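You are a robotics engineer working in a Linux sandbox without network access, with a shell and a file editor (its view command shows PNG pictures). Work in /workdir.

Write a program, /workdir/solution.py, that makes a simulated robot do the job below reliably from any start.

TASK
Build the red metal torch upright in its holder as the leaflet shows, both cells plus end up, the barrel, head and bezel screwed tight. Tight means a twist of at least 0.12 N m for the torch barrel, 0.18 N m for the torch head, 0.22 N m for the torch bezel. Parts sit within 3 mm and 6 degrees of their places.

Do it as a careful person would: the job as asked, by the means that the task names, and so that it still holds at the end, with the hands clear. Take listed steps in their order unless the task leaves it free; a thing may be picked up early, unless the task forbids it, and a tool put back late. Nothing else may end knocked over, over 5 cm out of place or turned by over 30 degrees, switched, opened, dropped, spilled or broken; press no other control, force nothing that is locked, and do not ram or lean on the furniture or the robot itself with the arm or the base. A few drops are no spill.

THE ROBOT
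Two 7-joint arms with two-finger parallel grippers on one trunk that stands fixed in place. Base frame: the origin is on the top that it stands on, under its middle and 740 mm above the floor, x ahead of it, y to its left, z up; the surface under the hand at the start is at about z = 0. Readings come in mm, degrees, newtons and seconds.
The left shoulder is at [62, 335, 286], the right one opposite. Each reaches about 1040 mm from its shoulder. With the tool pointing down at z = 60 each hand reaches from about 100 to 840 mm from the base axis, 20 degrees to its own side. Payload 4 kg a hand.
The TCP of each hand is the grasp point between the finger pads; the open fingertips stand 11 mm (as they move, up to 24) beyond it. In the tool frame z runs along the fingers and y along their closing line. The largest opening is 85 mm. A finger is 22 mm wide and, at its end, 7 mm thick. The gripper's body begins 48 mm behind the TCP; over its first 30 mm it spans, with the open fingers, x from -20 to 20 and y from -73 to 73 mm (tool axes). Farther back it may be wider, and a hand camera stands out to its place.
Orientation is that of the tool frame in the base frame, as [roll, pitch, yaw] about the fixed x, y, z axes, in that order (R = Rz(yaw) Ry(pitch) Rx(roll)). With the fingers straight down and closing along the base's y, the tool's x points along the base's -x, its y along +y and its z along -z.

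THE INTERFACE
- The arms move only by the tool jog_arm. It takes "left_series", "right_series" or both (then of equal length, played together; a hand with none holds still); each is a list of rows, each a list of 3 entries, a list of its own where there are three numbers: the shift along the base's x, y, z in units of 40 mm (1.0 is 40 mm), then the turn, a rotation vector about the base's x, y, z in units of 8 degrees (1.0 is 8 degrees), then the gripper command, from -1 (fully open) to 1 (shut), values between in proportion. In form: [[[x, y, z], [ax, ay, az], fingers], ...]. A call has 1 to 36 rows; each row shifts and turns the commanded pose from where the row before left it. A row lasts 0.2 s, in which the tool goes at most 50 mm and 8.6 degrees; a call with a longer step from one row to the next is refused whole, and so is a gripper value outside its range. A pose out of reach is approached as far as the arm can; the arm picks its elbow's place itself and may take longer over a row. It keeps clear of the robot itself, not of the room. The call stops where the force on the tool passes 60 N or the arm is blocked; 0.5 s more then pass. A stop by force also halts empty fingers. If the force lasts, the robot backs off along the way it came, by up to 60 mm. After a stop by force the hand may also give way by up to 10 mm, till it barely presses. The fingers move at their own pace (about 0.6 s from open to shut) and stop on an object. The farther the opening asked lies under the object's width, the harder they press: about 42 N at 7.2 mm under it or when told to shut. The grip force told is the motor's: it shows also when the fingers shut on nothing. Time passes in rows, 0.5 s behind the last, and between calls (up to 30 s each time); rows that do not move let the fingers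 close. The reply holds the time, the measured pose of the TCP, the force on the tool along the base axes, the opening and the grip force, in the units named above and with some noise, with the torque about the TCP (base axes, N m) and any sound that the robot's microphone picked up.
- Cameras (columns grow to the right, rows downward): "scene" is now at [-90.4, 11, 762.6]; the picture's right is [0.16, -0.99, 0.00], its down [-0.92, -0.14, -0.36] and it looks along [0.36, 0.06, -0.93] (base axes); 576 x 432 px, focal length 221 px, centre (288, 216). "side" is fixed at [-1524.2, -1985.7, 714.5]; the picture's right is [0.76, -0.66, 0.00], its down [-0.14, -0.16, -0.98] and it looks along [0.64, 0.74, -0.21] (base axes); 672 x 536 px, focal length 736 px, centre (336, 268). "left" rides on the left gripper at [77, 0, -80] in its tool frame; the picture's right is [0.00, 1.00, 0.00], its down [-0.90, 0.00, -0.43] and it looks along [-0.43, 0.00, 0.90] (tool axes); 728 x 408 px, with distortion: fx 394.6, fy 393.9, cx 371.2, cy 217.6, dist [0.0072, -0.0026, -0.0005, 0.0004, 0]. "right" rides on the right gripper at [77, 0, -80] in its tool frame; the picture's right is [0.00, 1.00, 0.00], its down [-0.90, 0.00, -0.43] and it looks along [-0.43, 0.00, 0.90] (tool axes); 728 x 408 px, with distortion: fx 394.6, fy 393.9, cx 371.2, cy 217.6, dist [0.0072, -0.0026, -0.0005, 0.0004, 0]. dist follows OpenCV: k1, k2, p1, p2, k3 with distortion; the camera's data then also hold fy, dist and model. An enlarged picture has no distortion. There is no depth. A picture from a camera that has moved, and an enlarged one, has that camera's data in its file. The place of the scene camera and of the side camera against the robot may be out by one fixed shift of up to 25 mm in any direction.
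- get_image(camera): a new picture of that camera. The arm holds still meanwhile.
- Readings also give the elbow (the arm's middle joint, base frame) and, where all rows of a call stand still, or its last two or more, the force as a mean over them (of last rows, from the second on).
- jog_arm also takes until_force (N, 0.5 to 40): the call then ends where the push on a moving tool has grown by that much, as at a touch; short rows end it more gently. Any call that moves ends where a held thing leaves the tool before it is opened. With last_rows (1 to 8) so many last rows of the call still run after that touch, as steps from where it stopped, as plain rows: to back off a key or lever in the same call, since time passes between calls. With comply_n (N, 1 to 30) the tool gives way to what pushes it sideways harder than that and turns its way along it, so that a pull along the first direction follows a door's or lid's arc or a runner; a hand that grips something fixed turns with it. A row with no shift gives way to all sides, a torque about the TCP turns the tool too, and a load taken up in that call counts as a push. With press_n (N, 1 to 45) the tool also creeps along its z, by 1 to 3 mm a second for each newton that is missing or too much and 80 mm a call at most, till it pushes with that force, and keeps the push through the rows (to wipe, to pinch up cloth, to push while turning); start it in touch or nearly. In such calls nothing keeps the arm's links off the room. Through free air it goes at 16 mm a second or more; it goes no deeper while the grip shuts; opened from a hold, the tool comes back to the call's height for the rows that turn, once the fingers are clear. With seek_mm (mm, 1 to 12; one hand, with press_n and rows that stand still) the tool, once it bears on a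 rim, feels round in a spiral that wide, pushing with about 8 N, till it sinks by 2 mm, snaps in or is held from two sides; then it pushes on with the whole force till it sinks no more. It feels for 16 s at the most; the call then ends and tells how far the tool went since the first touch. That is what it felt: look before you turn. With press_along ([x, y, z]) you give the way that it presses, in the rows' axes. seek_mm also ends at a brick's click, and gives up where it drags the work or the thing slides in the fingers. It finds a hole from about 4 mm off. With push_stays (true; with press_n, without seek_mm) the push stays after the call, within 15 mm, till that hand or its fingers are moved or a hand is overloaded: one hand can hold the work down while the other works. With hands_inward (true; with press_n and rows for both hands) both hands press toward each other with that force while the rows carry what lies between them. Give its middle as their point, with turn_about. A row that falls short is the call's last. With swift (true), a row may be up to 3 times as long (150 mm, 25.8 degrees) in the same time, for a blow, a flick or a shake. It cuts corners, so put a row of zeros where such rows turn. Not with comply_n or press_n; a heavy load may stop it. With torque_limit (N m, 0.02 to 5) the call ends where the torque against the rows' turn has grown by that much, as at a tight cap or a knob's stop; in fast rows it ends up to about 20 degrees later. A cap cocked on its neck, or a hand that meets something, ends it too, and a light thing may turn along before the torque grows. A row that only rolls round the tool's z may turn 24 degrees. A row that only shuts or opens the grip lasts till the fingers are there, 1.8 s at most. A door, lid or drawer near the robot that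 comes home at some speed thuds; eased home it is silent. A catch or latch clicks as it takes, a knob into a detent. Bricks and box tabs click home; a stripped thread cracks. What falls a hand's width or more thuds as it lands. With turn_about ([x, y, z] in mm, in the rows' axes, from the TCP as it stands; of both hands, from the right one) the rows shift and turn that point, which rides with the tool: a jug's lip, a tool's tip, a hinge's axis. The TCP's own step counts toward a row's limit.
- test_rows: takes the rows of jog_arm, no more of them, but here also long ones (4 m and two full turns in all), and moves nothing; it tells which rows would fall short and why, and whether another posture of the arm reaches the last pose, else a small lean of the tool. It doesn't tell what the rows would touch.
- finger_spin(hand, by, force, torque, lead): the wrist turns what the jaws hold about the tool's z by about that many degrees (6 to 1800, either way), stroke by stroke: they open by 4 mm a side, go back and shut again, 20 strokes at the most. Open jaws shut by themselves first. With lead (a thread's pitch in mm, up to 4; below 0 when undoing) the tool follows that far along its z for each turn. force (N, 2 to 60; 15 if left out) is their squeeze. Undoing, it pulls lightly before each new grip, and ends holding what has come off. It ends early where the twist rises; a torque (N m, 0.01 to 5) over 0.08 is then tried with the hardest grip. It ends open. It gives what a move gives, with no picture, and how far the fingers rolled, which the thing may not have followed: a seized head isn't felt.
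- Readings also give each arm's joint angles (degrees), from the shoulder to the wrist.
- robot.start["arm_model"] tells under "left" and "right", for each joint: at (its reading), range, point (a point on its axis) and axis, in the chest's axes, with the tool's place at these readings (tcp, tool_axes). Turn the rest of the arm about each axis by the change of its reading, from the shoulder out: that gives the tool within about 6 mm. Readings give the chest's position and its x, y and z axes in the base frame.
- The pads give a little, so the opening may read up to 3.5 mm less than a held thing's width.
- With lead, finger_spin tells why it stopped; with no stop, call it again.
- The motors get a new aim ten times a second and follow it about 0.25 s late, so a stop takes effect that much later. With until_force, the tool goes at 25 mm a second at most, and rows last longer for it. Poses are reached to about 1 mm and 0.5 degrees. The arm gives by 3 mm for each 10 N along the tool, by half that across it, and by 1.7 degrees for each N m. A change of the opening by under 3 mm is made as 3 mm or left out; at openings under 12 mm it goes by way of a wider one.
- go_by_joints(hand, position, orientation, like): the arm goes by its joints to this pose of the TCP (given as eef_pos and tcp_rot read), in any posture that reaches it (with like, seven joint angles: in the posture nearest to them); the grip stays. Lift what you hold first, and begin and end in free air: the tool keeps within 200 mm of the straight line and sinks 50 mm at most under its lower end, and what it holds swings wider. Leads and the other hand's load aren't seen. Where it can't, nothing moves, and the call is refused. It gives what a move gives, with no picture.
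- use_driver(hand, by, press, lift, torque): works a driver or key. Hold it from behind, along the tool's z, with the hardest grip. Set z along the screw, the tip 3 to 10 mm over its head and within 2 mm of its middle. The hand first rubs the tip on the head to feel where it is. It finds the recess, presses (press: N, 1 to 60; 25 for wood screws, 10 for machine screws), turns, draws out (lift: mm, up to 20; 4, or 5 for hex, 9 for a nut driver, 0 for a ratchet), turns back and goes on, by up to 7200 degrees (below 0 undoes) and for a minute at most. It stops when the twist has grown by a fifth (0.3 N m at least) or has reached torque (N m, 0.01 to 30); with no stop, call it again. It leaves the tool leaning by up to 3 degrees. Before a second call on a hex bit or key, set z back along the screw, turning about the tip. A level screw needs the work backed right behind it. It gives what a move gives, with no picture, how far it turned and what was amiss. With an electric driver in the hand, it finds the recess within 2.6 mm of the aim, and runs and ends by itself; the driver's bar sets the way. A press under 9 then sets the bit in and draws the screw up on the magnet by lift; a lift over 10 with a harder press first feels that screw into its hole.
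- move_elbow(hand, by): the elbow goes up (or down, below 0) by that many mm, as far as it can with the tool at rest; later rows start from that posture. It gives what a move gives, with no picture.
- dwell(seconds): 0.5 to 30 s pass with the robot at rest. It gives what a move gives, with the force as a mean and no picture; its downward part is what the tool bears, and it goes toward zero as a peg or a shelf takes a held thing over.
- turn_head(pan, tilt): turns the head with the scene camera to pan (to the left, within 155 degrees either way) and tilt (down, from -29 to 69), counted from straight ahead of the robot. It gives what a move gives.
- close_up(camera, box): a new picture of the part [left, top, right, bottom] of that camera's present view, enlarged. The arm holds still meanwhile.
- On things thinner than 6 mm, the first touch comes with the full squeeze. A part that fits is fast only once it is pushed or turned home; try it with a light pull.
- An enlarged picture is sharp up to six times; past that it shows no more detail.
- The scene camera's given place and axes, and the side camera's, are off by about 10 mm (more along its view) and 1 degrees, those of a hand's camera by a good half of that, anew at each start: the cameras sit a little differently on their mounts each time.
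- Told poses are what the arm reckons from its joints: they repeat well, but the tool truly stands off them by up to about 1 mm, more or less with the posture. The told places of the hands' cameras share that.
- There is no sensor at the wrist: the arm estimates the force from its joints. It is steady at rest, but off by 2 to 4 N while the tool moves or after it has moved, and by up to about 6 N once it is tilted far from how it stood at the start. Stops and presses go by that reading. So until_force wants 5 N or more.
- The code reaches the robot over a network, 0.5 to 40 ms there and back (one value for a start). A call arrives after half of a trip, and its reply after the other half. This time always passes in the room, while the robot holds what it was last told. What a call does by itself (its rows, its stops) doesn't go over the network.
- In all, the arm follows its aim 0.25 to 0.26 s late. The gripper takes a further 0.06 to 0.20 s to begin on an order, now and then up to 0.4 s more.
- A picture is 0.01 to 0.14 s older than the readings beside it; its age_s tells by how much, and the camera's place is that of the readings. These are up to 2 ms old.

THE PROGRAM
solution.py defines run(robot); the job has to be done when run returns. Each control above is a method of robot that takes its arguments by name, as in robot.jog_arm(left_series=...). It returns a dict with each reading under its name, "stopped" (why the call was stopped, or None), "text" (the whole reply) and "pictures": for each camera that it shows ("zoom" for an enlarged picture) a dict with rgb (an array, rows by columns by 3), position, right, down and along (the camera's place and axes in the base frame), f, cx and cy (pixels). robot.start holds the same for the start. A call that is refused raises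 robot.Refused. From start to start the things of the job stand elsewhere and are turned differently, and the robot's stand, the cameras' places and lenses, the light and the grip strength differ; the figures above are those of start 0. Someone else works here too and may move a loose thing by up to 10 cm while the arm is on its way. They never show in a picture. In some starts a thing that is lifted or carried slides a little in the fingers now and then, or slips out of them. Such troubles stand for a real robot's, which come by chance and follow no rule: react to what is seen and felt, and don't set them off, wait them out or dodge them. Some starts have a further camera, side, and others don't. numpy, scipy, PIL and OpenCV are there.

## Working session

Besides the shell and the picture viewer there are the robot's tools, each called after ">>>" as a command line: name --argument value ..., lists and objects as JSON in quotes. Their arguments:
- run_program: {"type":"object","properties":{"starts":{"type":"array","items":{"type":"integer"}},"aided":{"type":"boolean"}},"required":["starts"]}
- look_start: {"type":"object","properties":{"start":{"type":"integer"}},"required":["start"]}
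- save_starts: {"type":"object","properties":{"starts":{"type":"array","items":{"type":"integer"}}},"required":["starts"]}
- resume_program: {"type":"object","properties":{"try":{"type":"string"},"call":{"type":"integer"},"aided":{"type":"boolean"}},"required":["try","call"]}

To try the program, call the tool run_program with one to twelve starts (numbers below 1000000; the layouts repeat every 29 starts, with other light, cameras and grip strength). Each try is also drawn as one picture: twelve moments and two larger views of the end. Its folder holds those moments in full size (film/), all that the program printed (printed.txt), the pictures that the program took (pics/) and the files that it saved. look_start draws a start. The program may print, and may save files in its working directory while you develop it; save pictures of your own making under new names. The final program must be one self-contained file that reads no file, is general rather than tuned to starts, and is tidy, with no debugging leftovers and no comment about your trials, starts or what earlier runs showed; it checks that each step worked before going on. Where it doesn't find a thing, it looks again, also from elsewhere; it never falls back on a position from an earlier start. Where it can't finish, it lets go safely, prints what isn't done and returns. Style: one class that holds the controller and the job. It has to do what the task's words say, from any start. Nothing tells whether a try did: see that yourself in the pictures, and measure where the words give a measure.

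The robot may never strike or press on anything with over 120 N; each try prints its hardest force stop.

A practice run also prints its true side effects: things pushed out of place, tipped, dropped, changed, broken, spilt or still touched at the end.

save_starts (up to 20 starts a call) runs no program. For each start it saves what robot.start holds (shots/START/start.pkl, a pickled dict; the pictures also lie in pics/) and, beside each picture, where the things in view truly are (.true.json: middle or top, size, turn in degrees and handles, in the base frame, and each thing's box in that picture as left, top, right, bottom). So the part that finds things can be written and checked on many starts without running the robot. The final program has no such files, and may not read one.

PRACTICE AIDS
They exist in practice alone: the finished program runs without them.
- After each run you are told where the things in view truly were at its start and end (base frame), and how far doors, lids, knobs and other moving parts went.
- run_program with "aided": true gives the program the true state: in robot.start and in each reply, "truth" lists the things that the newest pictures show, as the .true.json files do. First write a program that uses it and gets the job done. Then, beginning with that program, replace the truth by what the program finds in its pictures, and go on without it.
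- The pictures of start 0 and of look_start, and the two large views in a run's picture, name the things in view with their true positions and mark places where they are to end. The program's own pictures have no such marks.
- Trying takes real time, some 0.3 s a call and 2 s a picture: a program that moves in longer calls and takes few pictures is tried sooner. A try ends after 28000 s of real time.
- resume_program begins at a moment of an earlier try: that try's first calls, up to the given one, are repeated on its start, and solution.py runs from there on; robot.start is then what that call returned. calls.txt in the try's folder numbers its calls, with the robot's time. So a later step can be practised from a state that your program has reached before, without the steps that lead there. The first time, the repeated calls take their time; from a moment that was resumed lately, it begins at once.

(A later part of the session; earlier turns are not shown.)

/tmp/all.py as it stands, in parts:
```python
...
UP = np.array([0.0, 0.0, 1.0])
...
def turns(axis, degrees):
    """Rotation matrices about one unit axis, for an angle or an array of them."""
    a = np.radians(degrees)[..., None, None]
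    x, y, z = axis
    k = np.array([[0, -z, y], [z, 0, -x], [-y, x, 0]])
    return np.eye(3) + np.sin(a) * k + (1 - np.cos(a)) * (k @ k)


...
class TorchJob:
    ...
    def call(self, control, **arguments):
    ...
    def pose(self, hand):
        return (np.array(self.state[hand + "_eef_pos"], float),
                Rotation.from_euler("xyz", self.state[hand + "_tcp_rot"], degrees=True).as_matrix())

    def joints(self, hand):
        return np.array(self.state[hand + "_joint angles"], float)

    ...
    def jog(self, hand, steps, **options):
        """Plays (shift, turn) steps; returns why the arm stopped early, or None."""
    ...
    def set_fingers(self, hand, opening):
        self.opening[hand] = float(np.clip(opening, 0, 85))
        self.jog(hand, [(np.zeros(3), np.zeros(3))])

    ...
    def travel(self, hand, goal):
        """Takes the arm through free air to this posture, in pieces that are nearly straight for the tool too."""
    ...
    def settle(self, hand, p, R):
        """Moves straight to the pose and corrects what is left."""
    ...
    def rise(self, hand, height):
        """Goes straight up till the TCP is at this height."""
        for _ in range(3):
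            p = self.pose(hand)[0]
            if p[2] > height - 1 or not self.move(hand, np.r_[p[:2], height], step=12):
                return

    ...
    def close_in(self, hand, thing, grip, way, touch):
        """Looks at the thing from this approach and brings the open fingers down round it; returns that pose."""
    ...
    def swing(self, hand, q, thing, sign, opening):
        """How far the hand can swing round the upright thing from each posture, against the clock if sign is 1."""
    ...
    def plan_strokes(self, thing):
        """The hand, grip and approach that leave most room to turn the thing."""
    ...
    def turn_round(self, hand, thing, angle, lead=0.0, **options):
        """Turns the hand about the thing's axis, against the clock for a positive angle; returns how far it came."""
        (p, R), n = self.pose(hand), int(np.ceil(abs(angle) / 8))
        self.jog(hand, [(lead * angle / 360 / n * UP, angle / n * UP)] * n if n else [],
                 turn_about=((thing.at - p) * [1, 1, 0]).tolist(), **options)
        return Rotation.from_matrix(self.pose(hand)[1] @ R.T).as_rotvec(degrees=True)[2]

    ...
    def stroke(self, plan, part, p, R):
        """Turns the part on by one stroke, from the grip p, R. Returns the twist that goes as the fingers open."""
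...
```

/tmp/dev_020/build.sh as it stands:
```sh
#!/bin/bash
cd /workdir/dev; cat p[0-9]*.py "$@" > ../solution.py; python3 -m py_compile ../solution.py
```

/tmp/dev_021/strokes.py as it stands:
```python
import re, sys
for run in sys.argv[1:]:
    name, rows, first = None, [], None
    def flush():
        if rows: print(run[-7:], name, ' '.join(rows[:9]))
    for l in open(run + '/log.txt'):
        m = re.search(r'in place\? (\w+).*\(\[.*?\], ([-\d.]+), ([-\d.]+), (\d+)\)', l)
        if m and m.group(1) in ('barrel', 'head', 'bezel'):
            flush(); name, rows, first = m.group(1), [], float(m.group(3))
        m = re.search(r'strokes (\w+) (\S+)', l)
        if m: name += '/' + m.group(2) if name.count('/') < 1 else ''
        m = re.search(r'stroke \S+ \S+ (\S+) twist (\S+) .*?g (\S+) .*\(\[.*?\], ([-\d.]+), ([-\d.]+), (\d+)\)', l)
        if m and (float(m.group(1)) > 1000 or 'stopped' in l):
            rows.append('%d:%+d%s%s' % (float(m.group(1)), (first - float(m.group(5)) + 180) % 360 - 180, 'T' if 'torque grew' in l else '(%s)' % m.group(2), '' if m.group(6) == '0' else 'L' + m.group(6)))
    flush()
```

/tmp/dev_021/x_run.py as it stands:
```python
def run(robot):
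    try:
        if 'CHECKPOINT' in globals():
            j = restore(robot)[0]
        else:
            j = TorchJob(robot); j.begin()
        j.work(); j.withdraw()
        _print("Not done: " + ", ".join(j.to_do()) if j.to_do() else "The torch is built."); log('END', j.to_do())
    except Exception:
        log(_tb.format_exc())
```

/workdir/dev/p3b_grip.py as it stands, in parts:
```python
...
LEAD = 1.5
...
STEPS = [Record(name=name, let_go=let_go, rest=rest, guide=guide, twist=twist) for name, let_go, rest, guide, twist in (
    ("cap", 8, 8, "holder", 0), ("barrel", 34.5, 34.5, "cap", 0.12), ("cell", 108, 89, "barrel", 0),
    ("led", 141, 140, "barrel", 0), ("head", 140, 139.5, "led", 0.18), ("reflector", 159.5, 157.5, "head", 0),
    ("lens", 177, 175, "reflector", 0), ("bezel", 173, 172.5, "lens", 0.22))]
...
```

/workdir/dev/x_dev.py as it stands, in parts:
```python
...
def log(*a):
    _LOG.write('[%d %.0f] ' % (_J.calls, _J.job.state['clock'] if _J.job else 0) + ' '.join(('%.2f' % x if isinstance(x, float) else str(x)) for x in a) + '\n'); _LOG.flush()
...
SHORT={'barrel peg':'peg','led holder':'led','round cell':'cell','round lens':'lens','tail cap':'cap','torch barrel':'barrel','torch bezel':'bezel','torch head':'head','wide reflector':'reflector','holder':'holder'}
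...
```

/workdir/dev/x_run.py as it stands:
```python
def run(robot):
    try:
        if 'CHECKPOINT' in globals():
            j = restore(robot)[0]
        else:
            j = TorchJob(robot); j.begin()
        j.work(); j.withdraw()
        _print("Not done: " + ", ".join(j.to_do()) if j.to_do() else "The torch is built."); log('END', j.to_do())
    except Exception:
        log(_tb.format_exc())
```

```bash
cd /workdir; grep -v "in hand\|stroke " runs/026_start39/log.txt | cut -c1-170 | sed 's/[(),\x27]//g' | head -190; sed -n 60,88p runs/024_start39/log.txt | cut -c1-220
```

```text
[343 561] plan head right 0 21.00 4.16 seat
[346 568]    measure head [0.85 0.63 1.03] lean 0.0 fit 0.96 like 1.38
[351 576]    measure head [ 0.13 -0.17  0.13] lean 0.0 fit 0.86 like 0.84
[355 584] gripped head p [284.4  35.5  43.2] F [ 1.   1.8 -1. ] T [-0.3   0.12 -0.14] w 46.4 g 30.4
[361 587]    measure barrel [0.88 0.44 0.64] lean 0.0 fit 0.75 like 0.91
[370 597] lowered head [175.37 -18.81 139.7 ] p [175.2 -18.8 182.9] F [2.1 1.8 6.8] T [-0.27  0.58 -0.02] w 46.4 g 30.9
[374 600]    measure head [ 1.14 -0.27  0.23] lean 1.7 fit 0.96 like 0.12
[375 600] in place? head [ 1.14 -0.27  0.23] [[175.0 -20.0] 140.0 1.0 0]
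[375 600] checkpoint 375
[376 600] EXP first [cap 32.0 barrel 17.0 head 1.0]
[379 604]    measure head [1.08 0.72 0.72] lean 0.0 fit 0.96 like 0.10
[380 604]    new place cell [312.85 106.48   0.  ] 0.00 1.72
[384 610]    measure head [-0.25  0.25  0.43] lean 0.0 fit 0.80 like 0.20
[455 721] EXP head p [176.3 -19.3 176.4] F [0.1 2.9 1.1] T [-0.29  0.1   0.01] w 46.4 g 30.4 [cap 8.0 28.0 0 barrel 30.0 13.0 0 head 135.0 42.0 0]
[457 722] EXP on 1043.2 Tz -0.01 Fz 1.1 w 46.4 [cap 28.0 barrel 13.0 head 38.0]
[459 724] EXP on 1046.1 Tz 0.01 Fz 0.8 w 46.4 [cap 28.0 barrel 13.0 head 36.0]
[461 725] EXP on 1049.3 Tz -0.06 Fz 0.8 w 46.4 [cap 28.0 barrel 13.0 head 32.0]
[463 727] EXP on 1052.1 Tz 0.14 Fz -0.3 w 46.4 [cap 28.0 barrel 13.0 head 30.0]
[465 728] EXP on 1055.1 Tz 0.02 Fz 0.1 w 46.4 [cap 28.0 barrel 13.0 head 27.0]
[467 730] EXP on 1058.0 Tz 0.11 Fz 1.5 w 46.4 [cap 28.0 barrel 13.0 head 24.0]
[469 731] EXP on 1061.1 Tz -0.08 Fz 0.2 w 46.4 [cap 28.0 barrel 13.0 head 21.0]
[471 733] EXP on 1064.2 Tz 0.14 Fz 0.7 w 46.4 [cap 28.0 barrel 13.0 head 17.0]
[473 734] EXP on 1067.1 Tz 0.20 Fz 0.3 w 46.4 [cap 28.0 barrel 13.0 head 15.0]
[475 736] EXP on 1070.1 Tz 0.16 Fz -0.3 w 46.4 [cap 28.0 barrel 13.0 head 12.0]
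[477 738] EXP on 1072.9 Tz 0.13 Fz -1.5 w 46.4 [cap 28.0 barrel 13.0 head 9.0]
[479 739] EXP on 1075.7 Tz 0.33 Fz -0.9 w 46.4 [cap 28.0 barrel 13.0 head 6.0]
[481 740] EXP on 1079.0 Tz 0.19 Fz -0.1 w 46.4 [cap 28.0 barrel 12.0 head 3.0]
[483 742] EXP on 1082.0 Tz 0.24 Fz 0.4 w 46.4 [cap 28.0 barrel 12.0 head 0.0]
[485 744] EXP on 1085.0 Tz 0.19 Fz 0.5 w 46.4 [cap 28.0 barrel 13.0 head -3.0]
[487 745] EXP on 1087.7 Tz 0.16 Fz 1.1 w 46.4 [cap 28.0 barrel 12.0 head -4.0]
[489 747] EXP on 1090.9 Tz 0.35 Fz 0.3 w 46.1 [cap 28.0 barrel 13.0 head -4.0]
[491 748] EXP on 1094.1 Tz 0.18 Fz 0.1 w 45.4 [cap 28.0 barrel 13.0 head -4.0]
[493 750] EXP on 1097.0 Tz 0.15 Fz 0.2 w 45.1 [cap 28.0 barrel 13.0 head -4.0]
[495 751] EXP on 1099.5 Tz 0.58 Fz -1.3 w 44.8 [cap 28.0 barrel 12.0 head -4.0]
[497 753] EXP on 1102.2 Tz 0.72 Fz 0.9 w 45.4 [cap 28.0 barrel 12.0 head -4.0]
[499 754] EXP on 1105.2 Tz 0.54 Fz 0.1 w 46.1 [cap 28.0 barrel 12.0 head -4.0]
[501 756] EXP on 1108.3 Tz 0.51 Fz -0.6 w 46.4 [cap 28.0 barrel 12.0 head -4.0]
[503 757] EXP on 1111.6 Tz 0.42 Fz -0.9 w 46.4 [cap 28.0 barrel 12.0 head -4.0]
[505 759] EXP on 1114.6 Tz 0.29 Fz 0.2 w 46.4 [cap 28.0 barrel 12.0 head -4.0]
[507 760] EXP on 1117.7 Tz 0.26 Fz -0.2 w 46.4 [cap 28.0 barrel 12.0 head -4.0]
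[509 762] EXP on 1120.9 Tz 0.33 Fz 0.8 w 46.1 [cap 28.0 barrel 12.0 head -4.0]
[511 764] EXP on 1124.1 Tz 0.10 Fz 0.2 w 45.4 [cap 28.0 barrel 13.0 head -4.0]
[513 765] EXP undo 1121.3 Tz 0.00 Fz 1.4 w 45.4 [cap 30.0 barrel 15.0 head -1.0]
[515 766] EXP undo 1118.7 Tz -0.17 Fz 1.2 w 45.4 [cap 32.0 barrel 18.0 head 2.0]
[517 768] EXP undo 1115.6 Tz -0.33 Fz 0.8 w 45.4 [cap 32.0 barrel 21.0 head 5.0]
[519 770] EXP undo 1112.5 Tz -0.27 Fz 0.9 w 45.4 [cap 32.0 barrel 24.0 head 8.0]
[521 771] EXP undo 1109.8 Tz -0.26 Fz 0.5 w 45.4 [cap 32.0 barrel 27.0 head 11.0]
[523 773] EXP undo 1106.6 Tz -0.04 Fz -0.5 w 45.4 [cap 32.0 barrel 30.0 head 14.0]
[525 774] EXP undo 1103.8 Tz -0.04 Fz 0.2 w 45.4 [cap 32.0 barrel 33.0 head 17.0]
[527 776] EXP undo 1100.4 Tz 0.02 Fz 0.0 w 45.4 [cap 32.0 barrel 36.0 head 20.0]
[529 777] EXP undo 1097.6 Tz -0.01 Fz -0.1 w 45.4 [cap 32.0 barrel 39.0 head 23.0]
[531 779] EXP undo 1094.4 Tz 0.08 Fz 0.5 w 45.4 [cap 32.0 barrel 42.0 head 26.0]
[533 780] EXP undo 1091.3 Tz 0.03 Fz 2.1 w 45.4 [cap 32.0 barrel 45.0 head 29.0]
[535 782] EXP undo 1088.4 Tz -0.12 Fz 1.0 w 45.4 [cap 32.0 barrel 48.0 head 32.0]
[537 783] EXP undo 1085.5 Tz -0.05 Fz 0.5 w 45.4 [cap 32.0 barrel 51.0 head 35.0]
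[539 785] EXP undo 1082.4 Tz 0.07 Fz -0.7 w 45.4 [cap 32.0 barrel 54.0 head 38.0]
[541 786] EXP undo 1079.2 Tz -0.06 Fz -0.9 w 45.4 [cap 32.0 barrel 57.0 head 41.0]
[543 788] EXP undo 1076.5 Tz -0.07 Fz 0.7 w 45.4 [cap 32.0 barrel 60.0 head 44.0]
[545 790] EXP on 1079.2 Tz 0.26 Fz 2.0 w 45.4 [cap 30.0 barrel 58.0 head 41.0]
[547 791] EXP on 1082.2 Tz 0.10 Fz 0.5 w 45.4 [cap 29.0 barrel 55.0 head 38.0]
[549 792] EXP on 1085.4 Tz 0.07 Fz -0.5 w 45.4 [cap 28.0 barrel 51.0 head 35.0]
[551 794] EXP on 1088.4 Tz 0.10 Fz 0.7 w 45.4 [cap 28.0 barrel 48.0 head 32.0]
[553 796] EXP on 1091.5 Tz 0.07 Fz 0.2 w 45.4 [cap 28.0 barrel 45.0 head 29.0]
[555 797] EXP on 1094.2 Tz -0.10 Fz 1.5 w 45.4 [cap 28.0 barrel 43.0 head 26.0]
[557 799] EXP on 1097.1 Tz -0.08 Fz 0.3 w 45.4 [cap 28.0 barrel 40.0 head 23.0]
[559 800] EXP on 1100.2 Tz -0.09 Fz -0.1 w 45.4 [cap 28.0 barrel 37.0 head 20.0]
[561 802] EXP on 1103.2 Tz 0.00 Fz 0.7 w 45.1 [cap 28.0 barrel 36.0 head 20.0]
[563 803] EXP on 1106.1 Tz 0.10 Fz 0.9 w 45.1 [cap 28.0 barrel 33.0 head 17.0]
[565 805] EXP on 1109.1 Tz 0.16 Fz 0.7 w 45.1 [cap 28.0 barrel 30.0 head 14.0]
[567 806] EXP on 1112.0 Tz 0.11 Fz 1.2 w 45.1 [cap 28.0 barrel 28.0 head 11.0]
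[569 808] EXP on 1115.1 Tz 0.03 Fz 0.5 w 45.1 [cap 28.0 barrel 25.0 head 8.0]
[571 809] EXP on 1117.9 Tz 0.05 Fz 1.3 w 45.1 [cap 28.0 barrel 22.0 head 6.0]
[573 811] EXP on 1121.0 Tz 0.17 Fz 2.0 w 45.1 [cap 28.0 barrel 19.0 head 3.0]
[575 812] EXP on 1124.1 Tz 0.15 Fz 1.9 w 45.1 [cap 28.0 barrel 16.0 head 0.0]
[577 814] EXP on 1127.1 Tz 0.21 Fz 0.3 w 45.1 [cap 28.0 barrel 13.0 head -3.0]
[579 816] EXP on 1129.6 Tz 0.53 Fz 0.8 w 45.1 [cap 28.0 barrel 12.0 head -4.0]
[581 817] EXP on 1132.3 Tz 0.79 Fz 1.3 w 45.4 [cap 27.0 barrel 12.0 head -4.0]
[583 818] EXP on 1135.3 Tz 0.60 Fz 1.4 w 46.1 [cap 27.0 barrel 12.0 head -4.0]
[586 834] checkpoint 586
[586 834] plan bezel left 0 4.00 10.51 seat
[594 850]    measure bezel [-1.21 -1.9   0.54] lean 0.0 fit 0.76 like 1.86
[599 853]    measure bezel [-0.24  0.09  0.13] lean 0.0 fit 0.93 like 1.10
[604 861] gripped bezel p [ 228.7 -267.4   25.3] F [-2.2 -0.7 -0.3] T [ 0.09 -0.17  0.08] w 50.9 g 31.0
[610 866]    measure head [-0.9  -0.68  0.56] lean 0.0 fit 0.94 like 0.20
[618 874] lowered bezel [174.33 -20.58 172.09] p [174.3 -20.7 197.5] F [-3.1 -1.3  5.7] T [ 0.25 -0.24 -0.06] w 50.9 g 31.1
[622 878]    measure bezel [ 0.48 -0.13  0.09] lean 1.2 fit 0.78 like 1.85
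[623 878] in place? bezel [ 0.48 -0.13  0.09] [[175.0 -20.0] 172.0 25.0 0]
[623 878] checkpoint 623
[624 878] EXP first [cap 28.0 barrel 13.0 head -4.0 bezel 25.0]
[627 881]    measure bezel [ 0.11 -0.08  0.1 ] lean 0.0 fit 0.80 like 1.92
[632 884]    measure bezel [-0.19 -0.03 -0.12] lean 0.0 fit 0.88 like 1.78
[702 997] EXP bezel p [174.6 -20.3 191.4] F [-2.1 -0.7  2.5] T [-0.06 -0.08 -0.05] w 51.2 g 30.8 [cap 8.0 27.0 0 barrel 30.0 12.0 0 head 135.0 -4.0 
[704 998] EXP on 1042.8 Tz 0.00 Fz 1.0 w 51.2 [cap 27.0 barrel 12.0 head -4.0 bezel 62.0]
[706 1000] EXP on 1045.8 Tz 0.08 Fz -0.4 w 51.2 [cap 27.0 barrel 12.0 head -4.0 bezel 59.0]
[708 1002] EXP on 1049.0 Tz 0.06 Fz 0.8 w 51.2 [cap 27.0 barrel 12.0 head -4.0 bezel 56.0]
[710 1003] EXP on 1051.9 Tz 0.09 Fz 0.5 w 51.2 [cap 27.0 barrel 12.0 head -4.0 bezel 53.0]
[712 1005] EXP on 1054.7 Tz 0.11 Fz -0.3 w 51.2 [cap 27.0 barrel 12.0 head -4.0 bezel 50.0]
[714 1006] EXP on 1057.8 Tz 0.21 Fz -0.7 w 51.2 [cap 27.0 barrel 12.0 head -4.0 bezel 47.0]
[716 1008] EXP on 1060.7 Tz 0.27 Fz -0.5 w 51.2 [cap 27.0 barrel 12.0 head -4.0 bezel 44.0]
[718 1009] EXP on 1063.7 Tz 0.35 Fz 0.0 w 51.2 [cap 27.0 barrel 12.0 head -4.0 bezel 41.0]
[720 1011] EXP on 1066.6 Tz 0.37 Fz -0.5 w 51.2 [cap 27.0 barrel 12.0 head -4.0 bezel 38.0]
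[722 1012] EXP on 1069.4 Tz 0.39 Fz 0.1 w 51.2 [cap 27.0 barrel 12.0 head -4.0 bezel 36.0]
[724 1014] EXP on 1072.5 Tz 0.37 Fz 0.5 w 51.2 [cap 27.0 barrel 12.0 head -4.0 bezel 33.0]
[726 1015] EXP on 1075.3 Tz 0.37 Fz 0.2 w 51.2 [cap 27.0 barrel 12.0 head -4.0 bezel 32.0]
[728 1017] EXP on 1078.4 Tz 0.34 Fz 0.7 w 51.2 [cap 27.0 barrel 12.0 head -4.0 bezel 32.0]
[730 1018] EXP on 1081.6 Tz 0.27 Fz -1.5 w 50.9 [cap 27.0 barrel 12.0 head -4.0 bezel 32.0]
[732 1020] EXP on 1084.2 Tz 0.34 Fz -1.4 w 50.6 [cap 27.0 barrel 12.0 head -4.0 bezel 31.0]
[734 1021] EXP on 1087.0 Tz 0.46 Fz 0.2 w 50.9 [cap 27.0 barrel 12.0 head -4.0 bezel 30.0]
[736 1023] EXP on 1090.2 Tz 0.50 Fz 0.3 w 50.9 [cap 27.0 barrel 12.0 head -4.0 bezel 29.0]
[738 1024] EXP on 1093.3 Tz 0.36 Fz 0.5 w 50.9 [cap 27.0 barrel 12.0 head -4.0 bezel 28.0]
[740 1026] EXP on 1096.2 Tz 0.42 Fz -0.7 w 50.9 [cap 27.0 barrel 12.0 head -4.0 bezel 28.0]
[742 1028] EXP on 1099.2 Tz 0.44 Fz -0.1 w 51.2 [cap 27.0 barrel 12.0 head -4.0 bezel 27.0]
[744 1029] EXP on 1102.6 Tz 0.40 Fz 1.2 w 51.2 [cap 27.0 barrel 12.0 head -4.0 bezel 27.0]
[746 1030] EXP on 1105.3 Tz 0.37 Fz 1.9 w 51.2 [cap 27.0 barrel 12.0 head -4.0 bezel 27.0]
[748 1032] EXP on 1108.6 Tz 0.13 Fz 1.4 w 50.9 [cap 27.0 barrel 12.0 head -4.0 bezel 27.0]
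[750 1034] EXP on 1111.4 Tz 0.33 Fz 1.6 w 50.6 [cap 27.0 barrel 12.0 head -4.0 bezel 27.0]
[752 1035] EXP on 1114.1 Tz 0.42 Fz 1.2 w 50.6 [cap 27.0 barrel 12.0 head -4.0 bezel 25.0]
[754 1037] EXP on 1116.5 Tz 0.82 Fz 1.3 w 50.6 [cap 27.0 barrel 12.0 head -4.0 bezel 24.0]
[756 1038] EXP on 1119.9 Tz 0.61 Fz 1.4 w 50.9 [cap 27.0 barrel 12.0 head -4.0 bezel 24.0]
[758 1040] EXP on 1123.1 Tz 0.51 Fz 1.0 w 51.2 [cap 27.0 barrel 12.0 head -4.0 bezel 24.0]
[760 1041] EXP undo 1121.0 Tz -0.04 Fz 2.1 w 51.2 [cap 29.0 barrel 14.0 head -2.0 bezel 26.0]
[762 1043] EXP undo 1118.0 Tz -0.07 Fz 1.6 w 51.2 [cap 32.0 barrel 17.0 head 1.0 bezel 29.0]
[764 1044] EXP undo 1115.2 Tz -0.21 Fz 1.0 w 51.2 [cap 33.0 barrel 20.0 head 3.0 bezel 32.0]
[766 1046] EXP undo 1112.6 Tz -0.20 Fz 0.7 w 51.2 [cap 33.0 barrel 22.0 head 6.0 bezel 35.0]
[768 1047] EXP undo 1109.6 Tz -0.16 Fz -0.5 w 51.2 [cap 33.0 barrel 25.0 head 9.0 bezel 38.0]
[770 1049] EXP undo 1106.4 Tz -0.19 Fz 0.3 w 51.2 [cap 33.0 barrel 29.0 head 12.0 bezel 41.0]
[772 1050] EXP undo 1103.3 Tz -0.10 Fz 0.8 w 51.2 [cap 33.0 barrel 32.0 head 15.0 bezel 44.0]
[774 1052] EXP undo 1100.3 Tz -0.09 Fz 0.8 w 51.2 [cap 33.0 barrel 35.0 head 18.0 bezel 47.0]
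[776 1054] EXP undo 1097.2 Tz -0.06 Fz -0.3 w 51.2 [cap 33.0 barrel 38.0 head 21.0 bezel 50.0]
[778 1055] EXP undo 1094.3 Tz -0.03 Fz 0.1 w 51.2 [cap 33.0 barrel 41.0 head 24.0 bezel 53.0]
[780 1056] EXP undo 1091.1 Tz 0.07 Fz 1.0 w 51.2 [cap 33.0 barrel 44.0 head 28.0 bezel 56.0]
[782 1058] EXP undo 1088.2 Tz 0.01 Fz 0.7 w 51.2 [cap 33.0 barrel 47.0 head 31.0 bezel 59.0]
[784 1060] EXP undo 1085.2 Tz 0.01 Fz 0.2 w 51.2 [cap 33.0 barrel 50.0 head 34.0 bezel 62.0]
[786 1061] EXP undo 1082.0 Tz 0.02 Fz -0.8 w 51.2 [cap 32.0 barrel 53.0 head 37.0 bezel 65.0]
[788 1063] EXP undo 1079.2 Tz 0.00 Fz 0.0 w 51.2 [cap 33.0 barrel 56.0 head 39.0 bezel 68.0]
[790 1064] EXP undo 1076.0 Tz -0.04 Fz 0.9 w 51.2 [cap 33.0 barrel 59.0 head 43.0 bezel 71.0]
[792 1066] EXP on 1078.7 Tz -0.01 Fz -0.4 w 51.2 [cap 30.0 barrel 56.0 head 40.0 bezel 69.0]
[794 1067] EXP on 1082.2 Tz 0.05 Fz 0.8 w 51.2 [cap 28.0 barrel 53.0 head 36.0 bezel 65.0]
[796 1069] EXP on 1084.9 Tz 0.06 Fz 1.3 w 51.2 [cap 27.0 barrel 50.0 head 34.0 bezel 63.0]
[798 1070] EXP on 1088.1 Tz 0.01 Fz 0.4 w 51.2 [cap 27.0 barrel 47.0 head 31.0 bezel 59.0]
[800 1072] EXP on 1090.9 Tz 0.01 Fz 0.7 w 51.2 [cap 27.0 barrel 44.0 head 28.0 bezel 57.0]
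[802 1073] EXP on 1094.1 Tz 0.03 Fz 0.7 w 51.2 [cap 27.0 barrel 41.0 head 25.0 bezel 53.0]
[804 1075] EXP on 1097.0 Tz 0.06 Fz 2.0 w 51.2 [cap 27.0 barrel 38.0 head 22.0 bezel 50.0]
[806 1076] EXP on 1099.7 Tz 0.04 Fz 2.3 w 51.2 [cap 27.0 barrel 35.0 head 19.0 bezel 48.0]
[808 1078] EXP on 1102.8 Tz 0.10 Fz 2.2 w 51.2 [cap 27.0 barrel 32.0 head 16.0 bezel 45.0]
[810 1080] EXP on 1105.7 Tz 0.06 Fz 1.2 w 51.2 [cap 27.0 barrel 29.0 head 13.0 bezel 42.0]
[812 1081] EXP on 1108.8 Tz 0.11 Fz 0.6 w 51.2 [cap 27.0 barrel 26.0 head 10.0 bezel 39.0]
[814 1082] EXP on 1111.6 Tz 0.15 Fz 0.4 w 51.2 [cap 27.0 barrel 24.0 head 7.0 bezel 36.0]
[816 1084] EXP on 1114.8 Tz 0.17 Fz 0.3 w 51.2 [cap 27.0 barrel 20.0 head 4.0 bezel 33.0]
[818 1086] EXP on 1117.8 Tz 0.14 Fz 0.0 w 51.2 [cap 27.0 barrel 17.0 head 1.0 bezel 30.0]
[820 1087] EXP on 1120.7 Tz 0.14 Fz -0.3 w 51.2 [cap 27.0 barrel 14.0 head -2.0 bezel 27.0]
[822 1089] EXP on 1123.2 Tz 0.49 Fz -0.9 w 51.2 [cap 27.0 barrel 12.0 head -4.0 bezel 24.0]
[824 1090] EXP on 1126.2 Tz 0.46 Fz 0.2 w 51.2 [cap 27.0 barrel 12.0 head -4.0 bezel 24.0]
[826 1092] EXP on 1129.6 Tz 0.43 Fz 0.2 w 51.2 [cap 27.0 barrel 12.0 head -4.0 bezel 24.0]
[828 1093] EXP on 1132.3 Tz 0.36 Fz -0.5 w 50.9 [cap 27.0 barrel 12.0 head -4.0 bezel 24.0]
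[830 1095] EXP on 1135.7 Tz 0.19 Fz -0.1 w 50.6 [cap 27.0 barrel 12.0 head -4.0 bezel 25.0]
[833 1102] checkpoint 833
[836 1108] END []
[270 472] checkpoint 270
[270 472] plan cell left 0 39.00 6.39 seat
[274 477]    measure cell [-1.33 -0.59 -0.52] lean 0.0 fit 0.76 like 1.85
[279 480]    measure cell [ 0.03 -0.03 -0.76] lean 0.0 fit 0.84 like 1.52
[284 488] gripped cell p [314.6 118.5  63.8] F [-2.6 -1.7 -0.2] T [ 0.24 -0.23  0.02] w 25.6 g 31.3
[285 488]    in hand [-0.54 -0.22  1.15] [ 0.45 -0.52  0.  ] fit 0.83 25.60
[287 489]    in hand [ 0.09 -0.39 -0.14] [ 0.22 -0.11  0.  ] fit 0.85 25.60
[290 493]    in hand [-0.06 -0.08  0.04] [0.11 0.02 0.  ] fit 0.84 25.60
[291 493]    measure barrel [ 0.06 -0.09  0.42] lean 0.0 fit 0.78 like 1.07
[295 496]    in hand [ 0.26 -0.45 -0.12] [0.15 0.15 0.  ] fit 0.83 25.60
[300 508] lowered cell [175.04 -20.65 106.19] p [175.  -20.5 169.7] F [-3.9 -0.6  2.4] T [ 0.03 -0.49 -0.02] w 25.6 g 30.8
[304 511]    measure cell [ 2.4   2.1  -1.27] lean 2.0 fit 0.61 like -1.14
[305 511] in place? cell [ 2.4   2.1  -1.27] [([125.0, 163.0], 0.0, -5.0, 0), ([176.0, -20.0], 39.0, -105.0, 0)]
[305 511] checkpoint 305
[305 511] plan cell right 0 39.00 9.56 seat
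[313 528]    measure cell [ 1.46  0.26 -0.3 ] lean 0.0 fit 0.82 like 1.94
[318 531]    measure cell [ 0.15  0.43 -0.74] lean 0.0 fit 0.86 like 1.92
[323 539] gripped cell p [125.8 162.4  63.7] F [ 0.2  2.1 -1.8] T [-0.19  0.25 -0.09] w 25.6 g 31.5
[324 539]    in hand [-0.28  0.83  0.89] [-0.14 -0.17  0.  ] fit 0.79 25.60
[326 540]    in hand [ 0.12  0.38 -0.45] [-0.07 -0.14 -0.  ] fit 0.81 25.60
[328 543]    in hand [-0.13  0.28  0.  ] [-0.01 -0.08  0.  ] fit 0.81 25.60
[329 543]    measure barrel [1.07 0.85 0.64] lean 0.0 fit 0.73 like 1.10
[333 546]    in hand [ 0.16  0.28 -0.19] [0.   0.14 0.  ] fit 0.79 25.60
[338 558] lowered cell [175.64 -20.01 105.89] p [175.5 -19.8 169.4] F [0.6 0.1 2.9] T [-0.22  0.13  0.01] w 25.6 g 31.1
[342 561]    measure cell [ 0.02  0.01 -0.26] lean 0.3 fit 0.98 like 1.67
[343 561] in place? cell [ 0.02  0.01 -0.26] [([175.0, -20.0], 89.0, 3.0, 0), ([176.0, -20.0], 39.0, -105.0, 0)]
[343 561] checkpoint 343
[343 561] plan led right 36 7.44 61.07 seat
[346 568]    measure led [0.46 0.26 0.17] lean 0.0 fit 0.95 like 1.76
```

```bash
cd /workdir; cat dev/strokes.py; python3 dev/strokes.py runs/024_start{32,34,36,39,41,33} 2>&1 | cut -c1-260; grep "in place? \(head\|bezel\)" runs/025_start39/log.txt
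```

```text
import re, sys, ast
for run in sys.argv[1:]:
    name=None; rows=[]; base={}
    def flush():
        if rows: print(run[-7:], name, ' '.join(rows))
    for l in open(run + '/log.txt'):
        m = re.search(r'in place\? (\w+)', l)
        if m and m.group(1) in ('barrel', 'head', 'bezel'):
            flush(); name, rows = m.group(1), []; part = name
            m = re.search(r'\(\[.*?\], ([-\d.]+), ([-\d.]+), (\d+)\)', l); first = float(m.group(2)) if m else None; base = None
        m = re.search(r'strokes (\w+) (\S+)', l)
        if m and '/' not in name: name += '/' + m.group(2)
        m = re.search(r'stroke \S+ \S+ (\S+) (True|False) .*?g ([\d.]+) (.*)', l)
        if m and (float(m.group(1)) > 1040 or m.group(2) == 'True'):
            t = re.search(r"\[\('.*\)\]", m.group(4)); s = '%d%s' % (float(m.group(1)), 'T' if m.group(2) == 'True' else '')
            if not rows: name += ' g' + m.group(3)
            if t and first is not None:
                T = {a[0]: a for a in ast.literal_eval(t.group(0))}; base = base or T
                w = lambda a: (a + 180) % 360 - 180
                if part in T: s += ':%+d' % w(first - T[part][2]) + ''.join('(%s%+d)' % (k[0], w(base[k][2] - T[k][2])) for k in T if k != part and k in base and k != 'cap') + ('L%d' % T[part][3] if T[part][3] > 1 else '')
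            rows.append(s)
    flush()
start32 barrel/0 g21.5 1070:-15 1109:+3 1121T:-1 1160:+3 1190T:-2
start32 head/0 g21.4 1069:-13(b+0) 1100T:+15(b-5) 1107T:+16(b-5)
start32 bezel/0 g21.8 1070:-11(b+0)(h+0) 1076T:-12(b-7)(h-6) 1097T:-3(b-4)(h-2)
start34 barrel/0 g30.3 1069T:-12 1101T:-2
start34 head/0 g29.7 1070:-9(b+0) 1095T:+10(b-6) 1114T:+16(b-3)
start34 bezel/0 g29.9 1069:-11(b+0)(h+0) 1087T:-6(b-2)(h+0) 1091T:-8(b-6)(h-1) 1100T:-6(b-5)(h+0)
start36 barrel/0 g38.5 1069:-13 1086T:+0 1089T:-2 1096T:-2
start36 head/0 g39.2 1069:-13(b+0) 1104T:+15(b-4) 1110T:+21(b-5)
start36 bezel/0 g38.8 1070:-11(b+0)(h+0) 1074T:-13(b-5)(h-5) 1081T:-6(b-4)(h-2) 1090T:-4(b-6)(h-2)
start39 barrel/0 g30.7 1070:-12 1090T:+1 1095T:-3
start39 head/0 g31.0 1069:-13(b+0) 1109T:+15(b+0) 1121T:+17(b-2)
start39 bezel/0 g31.1 1069:-11(b+0)(h+0) 1077T:-10(b-6)(h-3) 1108T:+21(b-1)(h+3)
start41 barrel/36 g30.9 1070:-12 1110:+1 1114T:-4 1125T:-4
start41 head/36 g30.5 1069:-11(b+0) 1108T:+29(b+2) 1117T:+29(b-3)
start41 bezel/36 g30.5 1069:-12(b+0)(h+0) 1085T:-6(b-2)(h-2) 1109T:+17(b-2)(h-2)
start33 barrel/0 g24.9 658T 1069:-13 1109:+3 1112T:-1 1152:+2 1158T:-2
start33 head/0 g24.2 1070:-13(b+0) 1107T:+13(b+0) 1122T:+17(b+0)
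start33 bezel/0 g24.6 1069:-13(b+0)(h+0) 1096T:+9(b-5)(h-4) 1108T:+18(b-5)(h+0)
[506 682] in place? head [-0.38 -0.93  0.44] [([175.0, -20.0], 140.0, 2.0, 0)]
[797 972] in place? bezel [-0.47 -0.27  0.16] [([175.0, -20.0], 172.0, 26.0, 0)]
```

```bash
cd /workdir/dev; cat > x_tq3.py <<'EOF'
if BARE:
    STEPS[:] = [s for s in STEPS if s.name not in ('reflector', 'lens')]
    STEPS[-1].guide = 'head'
def _yaws(self):
    self.call('get_image', camera='scene')
    T = {SHORT[t['name']]: t for t in _J.truth if SHORT.get(t['name']) in ('cap', 'barrel', 'head', 'bezel','led','lens','reflector') and t['foot_top_z'][0] > 5}
    return ' '.join('%s %d' % (k[:3], t['yaw']) for k, t in T.items()), T[self.stack[-1].name]['foot_top_z'], T[self.stack[-1].name]['centre'][2]
def _step(self, hand, part, angle, still=4):
    (p, R) = self.pose(hand)
    z = (np.zeros(3), np.zeros(3))
    self.jog(hand, [(LEAD * angle / 360 * UP, angle * UP)] + [z] * still, turn_about=((part.at - p) * [1, 1, 0]).tolist())
    part.turned -= Rotation.from_matrix(self.pose(hand)[1] @ R.T).as_rotvec(degrees=True)[2]
    s = self.state
    log('EXP %s %.1f Tz %.2f Fz %.1f w %.1f' % ('on' if angle < 0 else 'undo', part.turned, s[hand + '_ft_torque'][2], s[hand + '_wrist_force'][2], s[hand + '_grip_width']), *_yaws(self))
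def _screw(self, part):
    plan = self.plan_strokes(part); hand = plan.hand
    log('EXP first', _yaws(self))
    p, R = self.close_in(plan.hand, part, plan.grip, plan.way, self.stack)
    offset = p - part.at
    def regrip():
        self.set_fingers(hand, plan.way.opening)
        back = self.swing(hand, self.joints(hand)[None], part, 1, plan.way.opening)[0]
        self.turn_round(hand, part, min(back, 120))
        frames = turns(UP, np.arange(360)) @ R
        turn = frames[np.argmax((frames * self.pose(hand)[1]).sum((1, 2)))] @ R.T
        self.settle(hand, part.at + turn @ offset, turn @ R)
        self.set_fingers(hand, 0)
        log('EXP regrip', *_yaws(self))
    global THREAD
    THREAD = 930.0
    while part.turned < 910: self.stroke(plan, part, offset, R)
    THREAD = 1080.0
    regrip()
    for k in range(29): _step(self, hand, part, -4, 0)
    part.at[2] -= 0.5
    regrip()
    for k in range(28): _step(self, hand, part, -3)
    regrip()
    for k in range(10): _step(self, hand, part, -3)
    regrip()
    for k in range(10): _step(self, hand, part, -3)
    self.set_fingers(hand, plan.way.opening)
    self.rise(plan.hand, p[2] + plan.way.hover)
    self.travel(plan.hand, plan.way.q)
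    part.twist = 0; part.at[2] -= 0.2
TorchJob.screw = _screw
EOF
echo "BARE = False" > x_flag.py
cp ../runs/024_start39/cp_413.txt cp.txt; ./build.sh cp.txt x_dev.py x_flag.py x_tq3.py x_run.py
```

```text
(no output)
```

>>> resume_program --try "024_start39" --call 413 --aided true

```text
start 39: the program ran to its end; ended at 1246 s after 613 calls; force stops 0; side effects: none; picture: runs/027_start39/film.png
truly, at the start (base frame, mm): tail cap middle [178.0, -149.0, 16.0], turned 69.0 degrees; round cell middle [125.0, 163.0, 25.0], turned -5.0 degrees; round cell middle [315.0, 120.0, 25.0], turned -109.0 degrees; led holder middle [93.0, 65.0, 7.0], turned 116.0 degrees; wide reflector middle [281.0, -65.0, 12.0], turned -118.0 degrees; round lens middle [320.0, -167.0, 5.0], turned 105.0 degrees; torch barrel middle [118.0, -134.0, 16.0], turned -158.0 degrees; torch head middle [284.0, 35.0, 21.0], turned -21.0 degrees; torch bezel middle [229.0, -266.0, 10.0], turned 52.0 degrees; leaflet middle [518.0, -25.0, 133.0], turned -90.0 degrees; lens carton middle [540.0, -370.0, 45.0], turned -93.0 degrees; leaflet middle [494.0, -720.0, 133.0], turned -90.0 degrees; burnt module middle [245.0, -560.0, 20.0], turned -70.0 degrees; thumb nut middle [175.0, -673.0, 123.0], turned -90.0 degrees; lantern hood middle [175.0, -720.0, 120.0], turned -90.0 degrees; lantern globe middle [175.0, -720.0, 78.0], turned -90.0 degrees
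truly, at the end (base frame, mm): tail cap middle [175.0, -20.0, 24.0], turned 27.0 degrees; round cell middle [312.0, 107.0, 25.0], turned -108.0 degrees; led holder middle [175.0, -20.0, 147.0], turned 103.0 degrees; wide reflector middle [175.0, -20.0, 169.0], turned -119.0 degrees; round lens middle [175.0, -20.0, 180.0], turned 70.0 degrees; torch barrel middle [175.0, -20.0, 88.0], turned 12.0 degrees; torch head middle [175.0, -20.0, 156.0], turned -31.0 degrees; torch bezel middle [175.0, -20.0, 178.0], turned -3.0 degrees
The torch is built.
```

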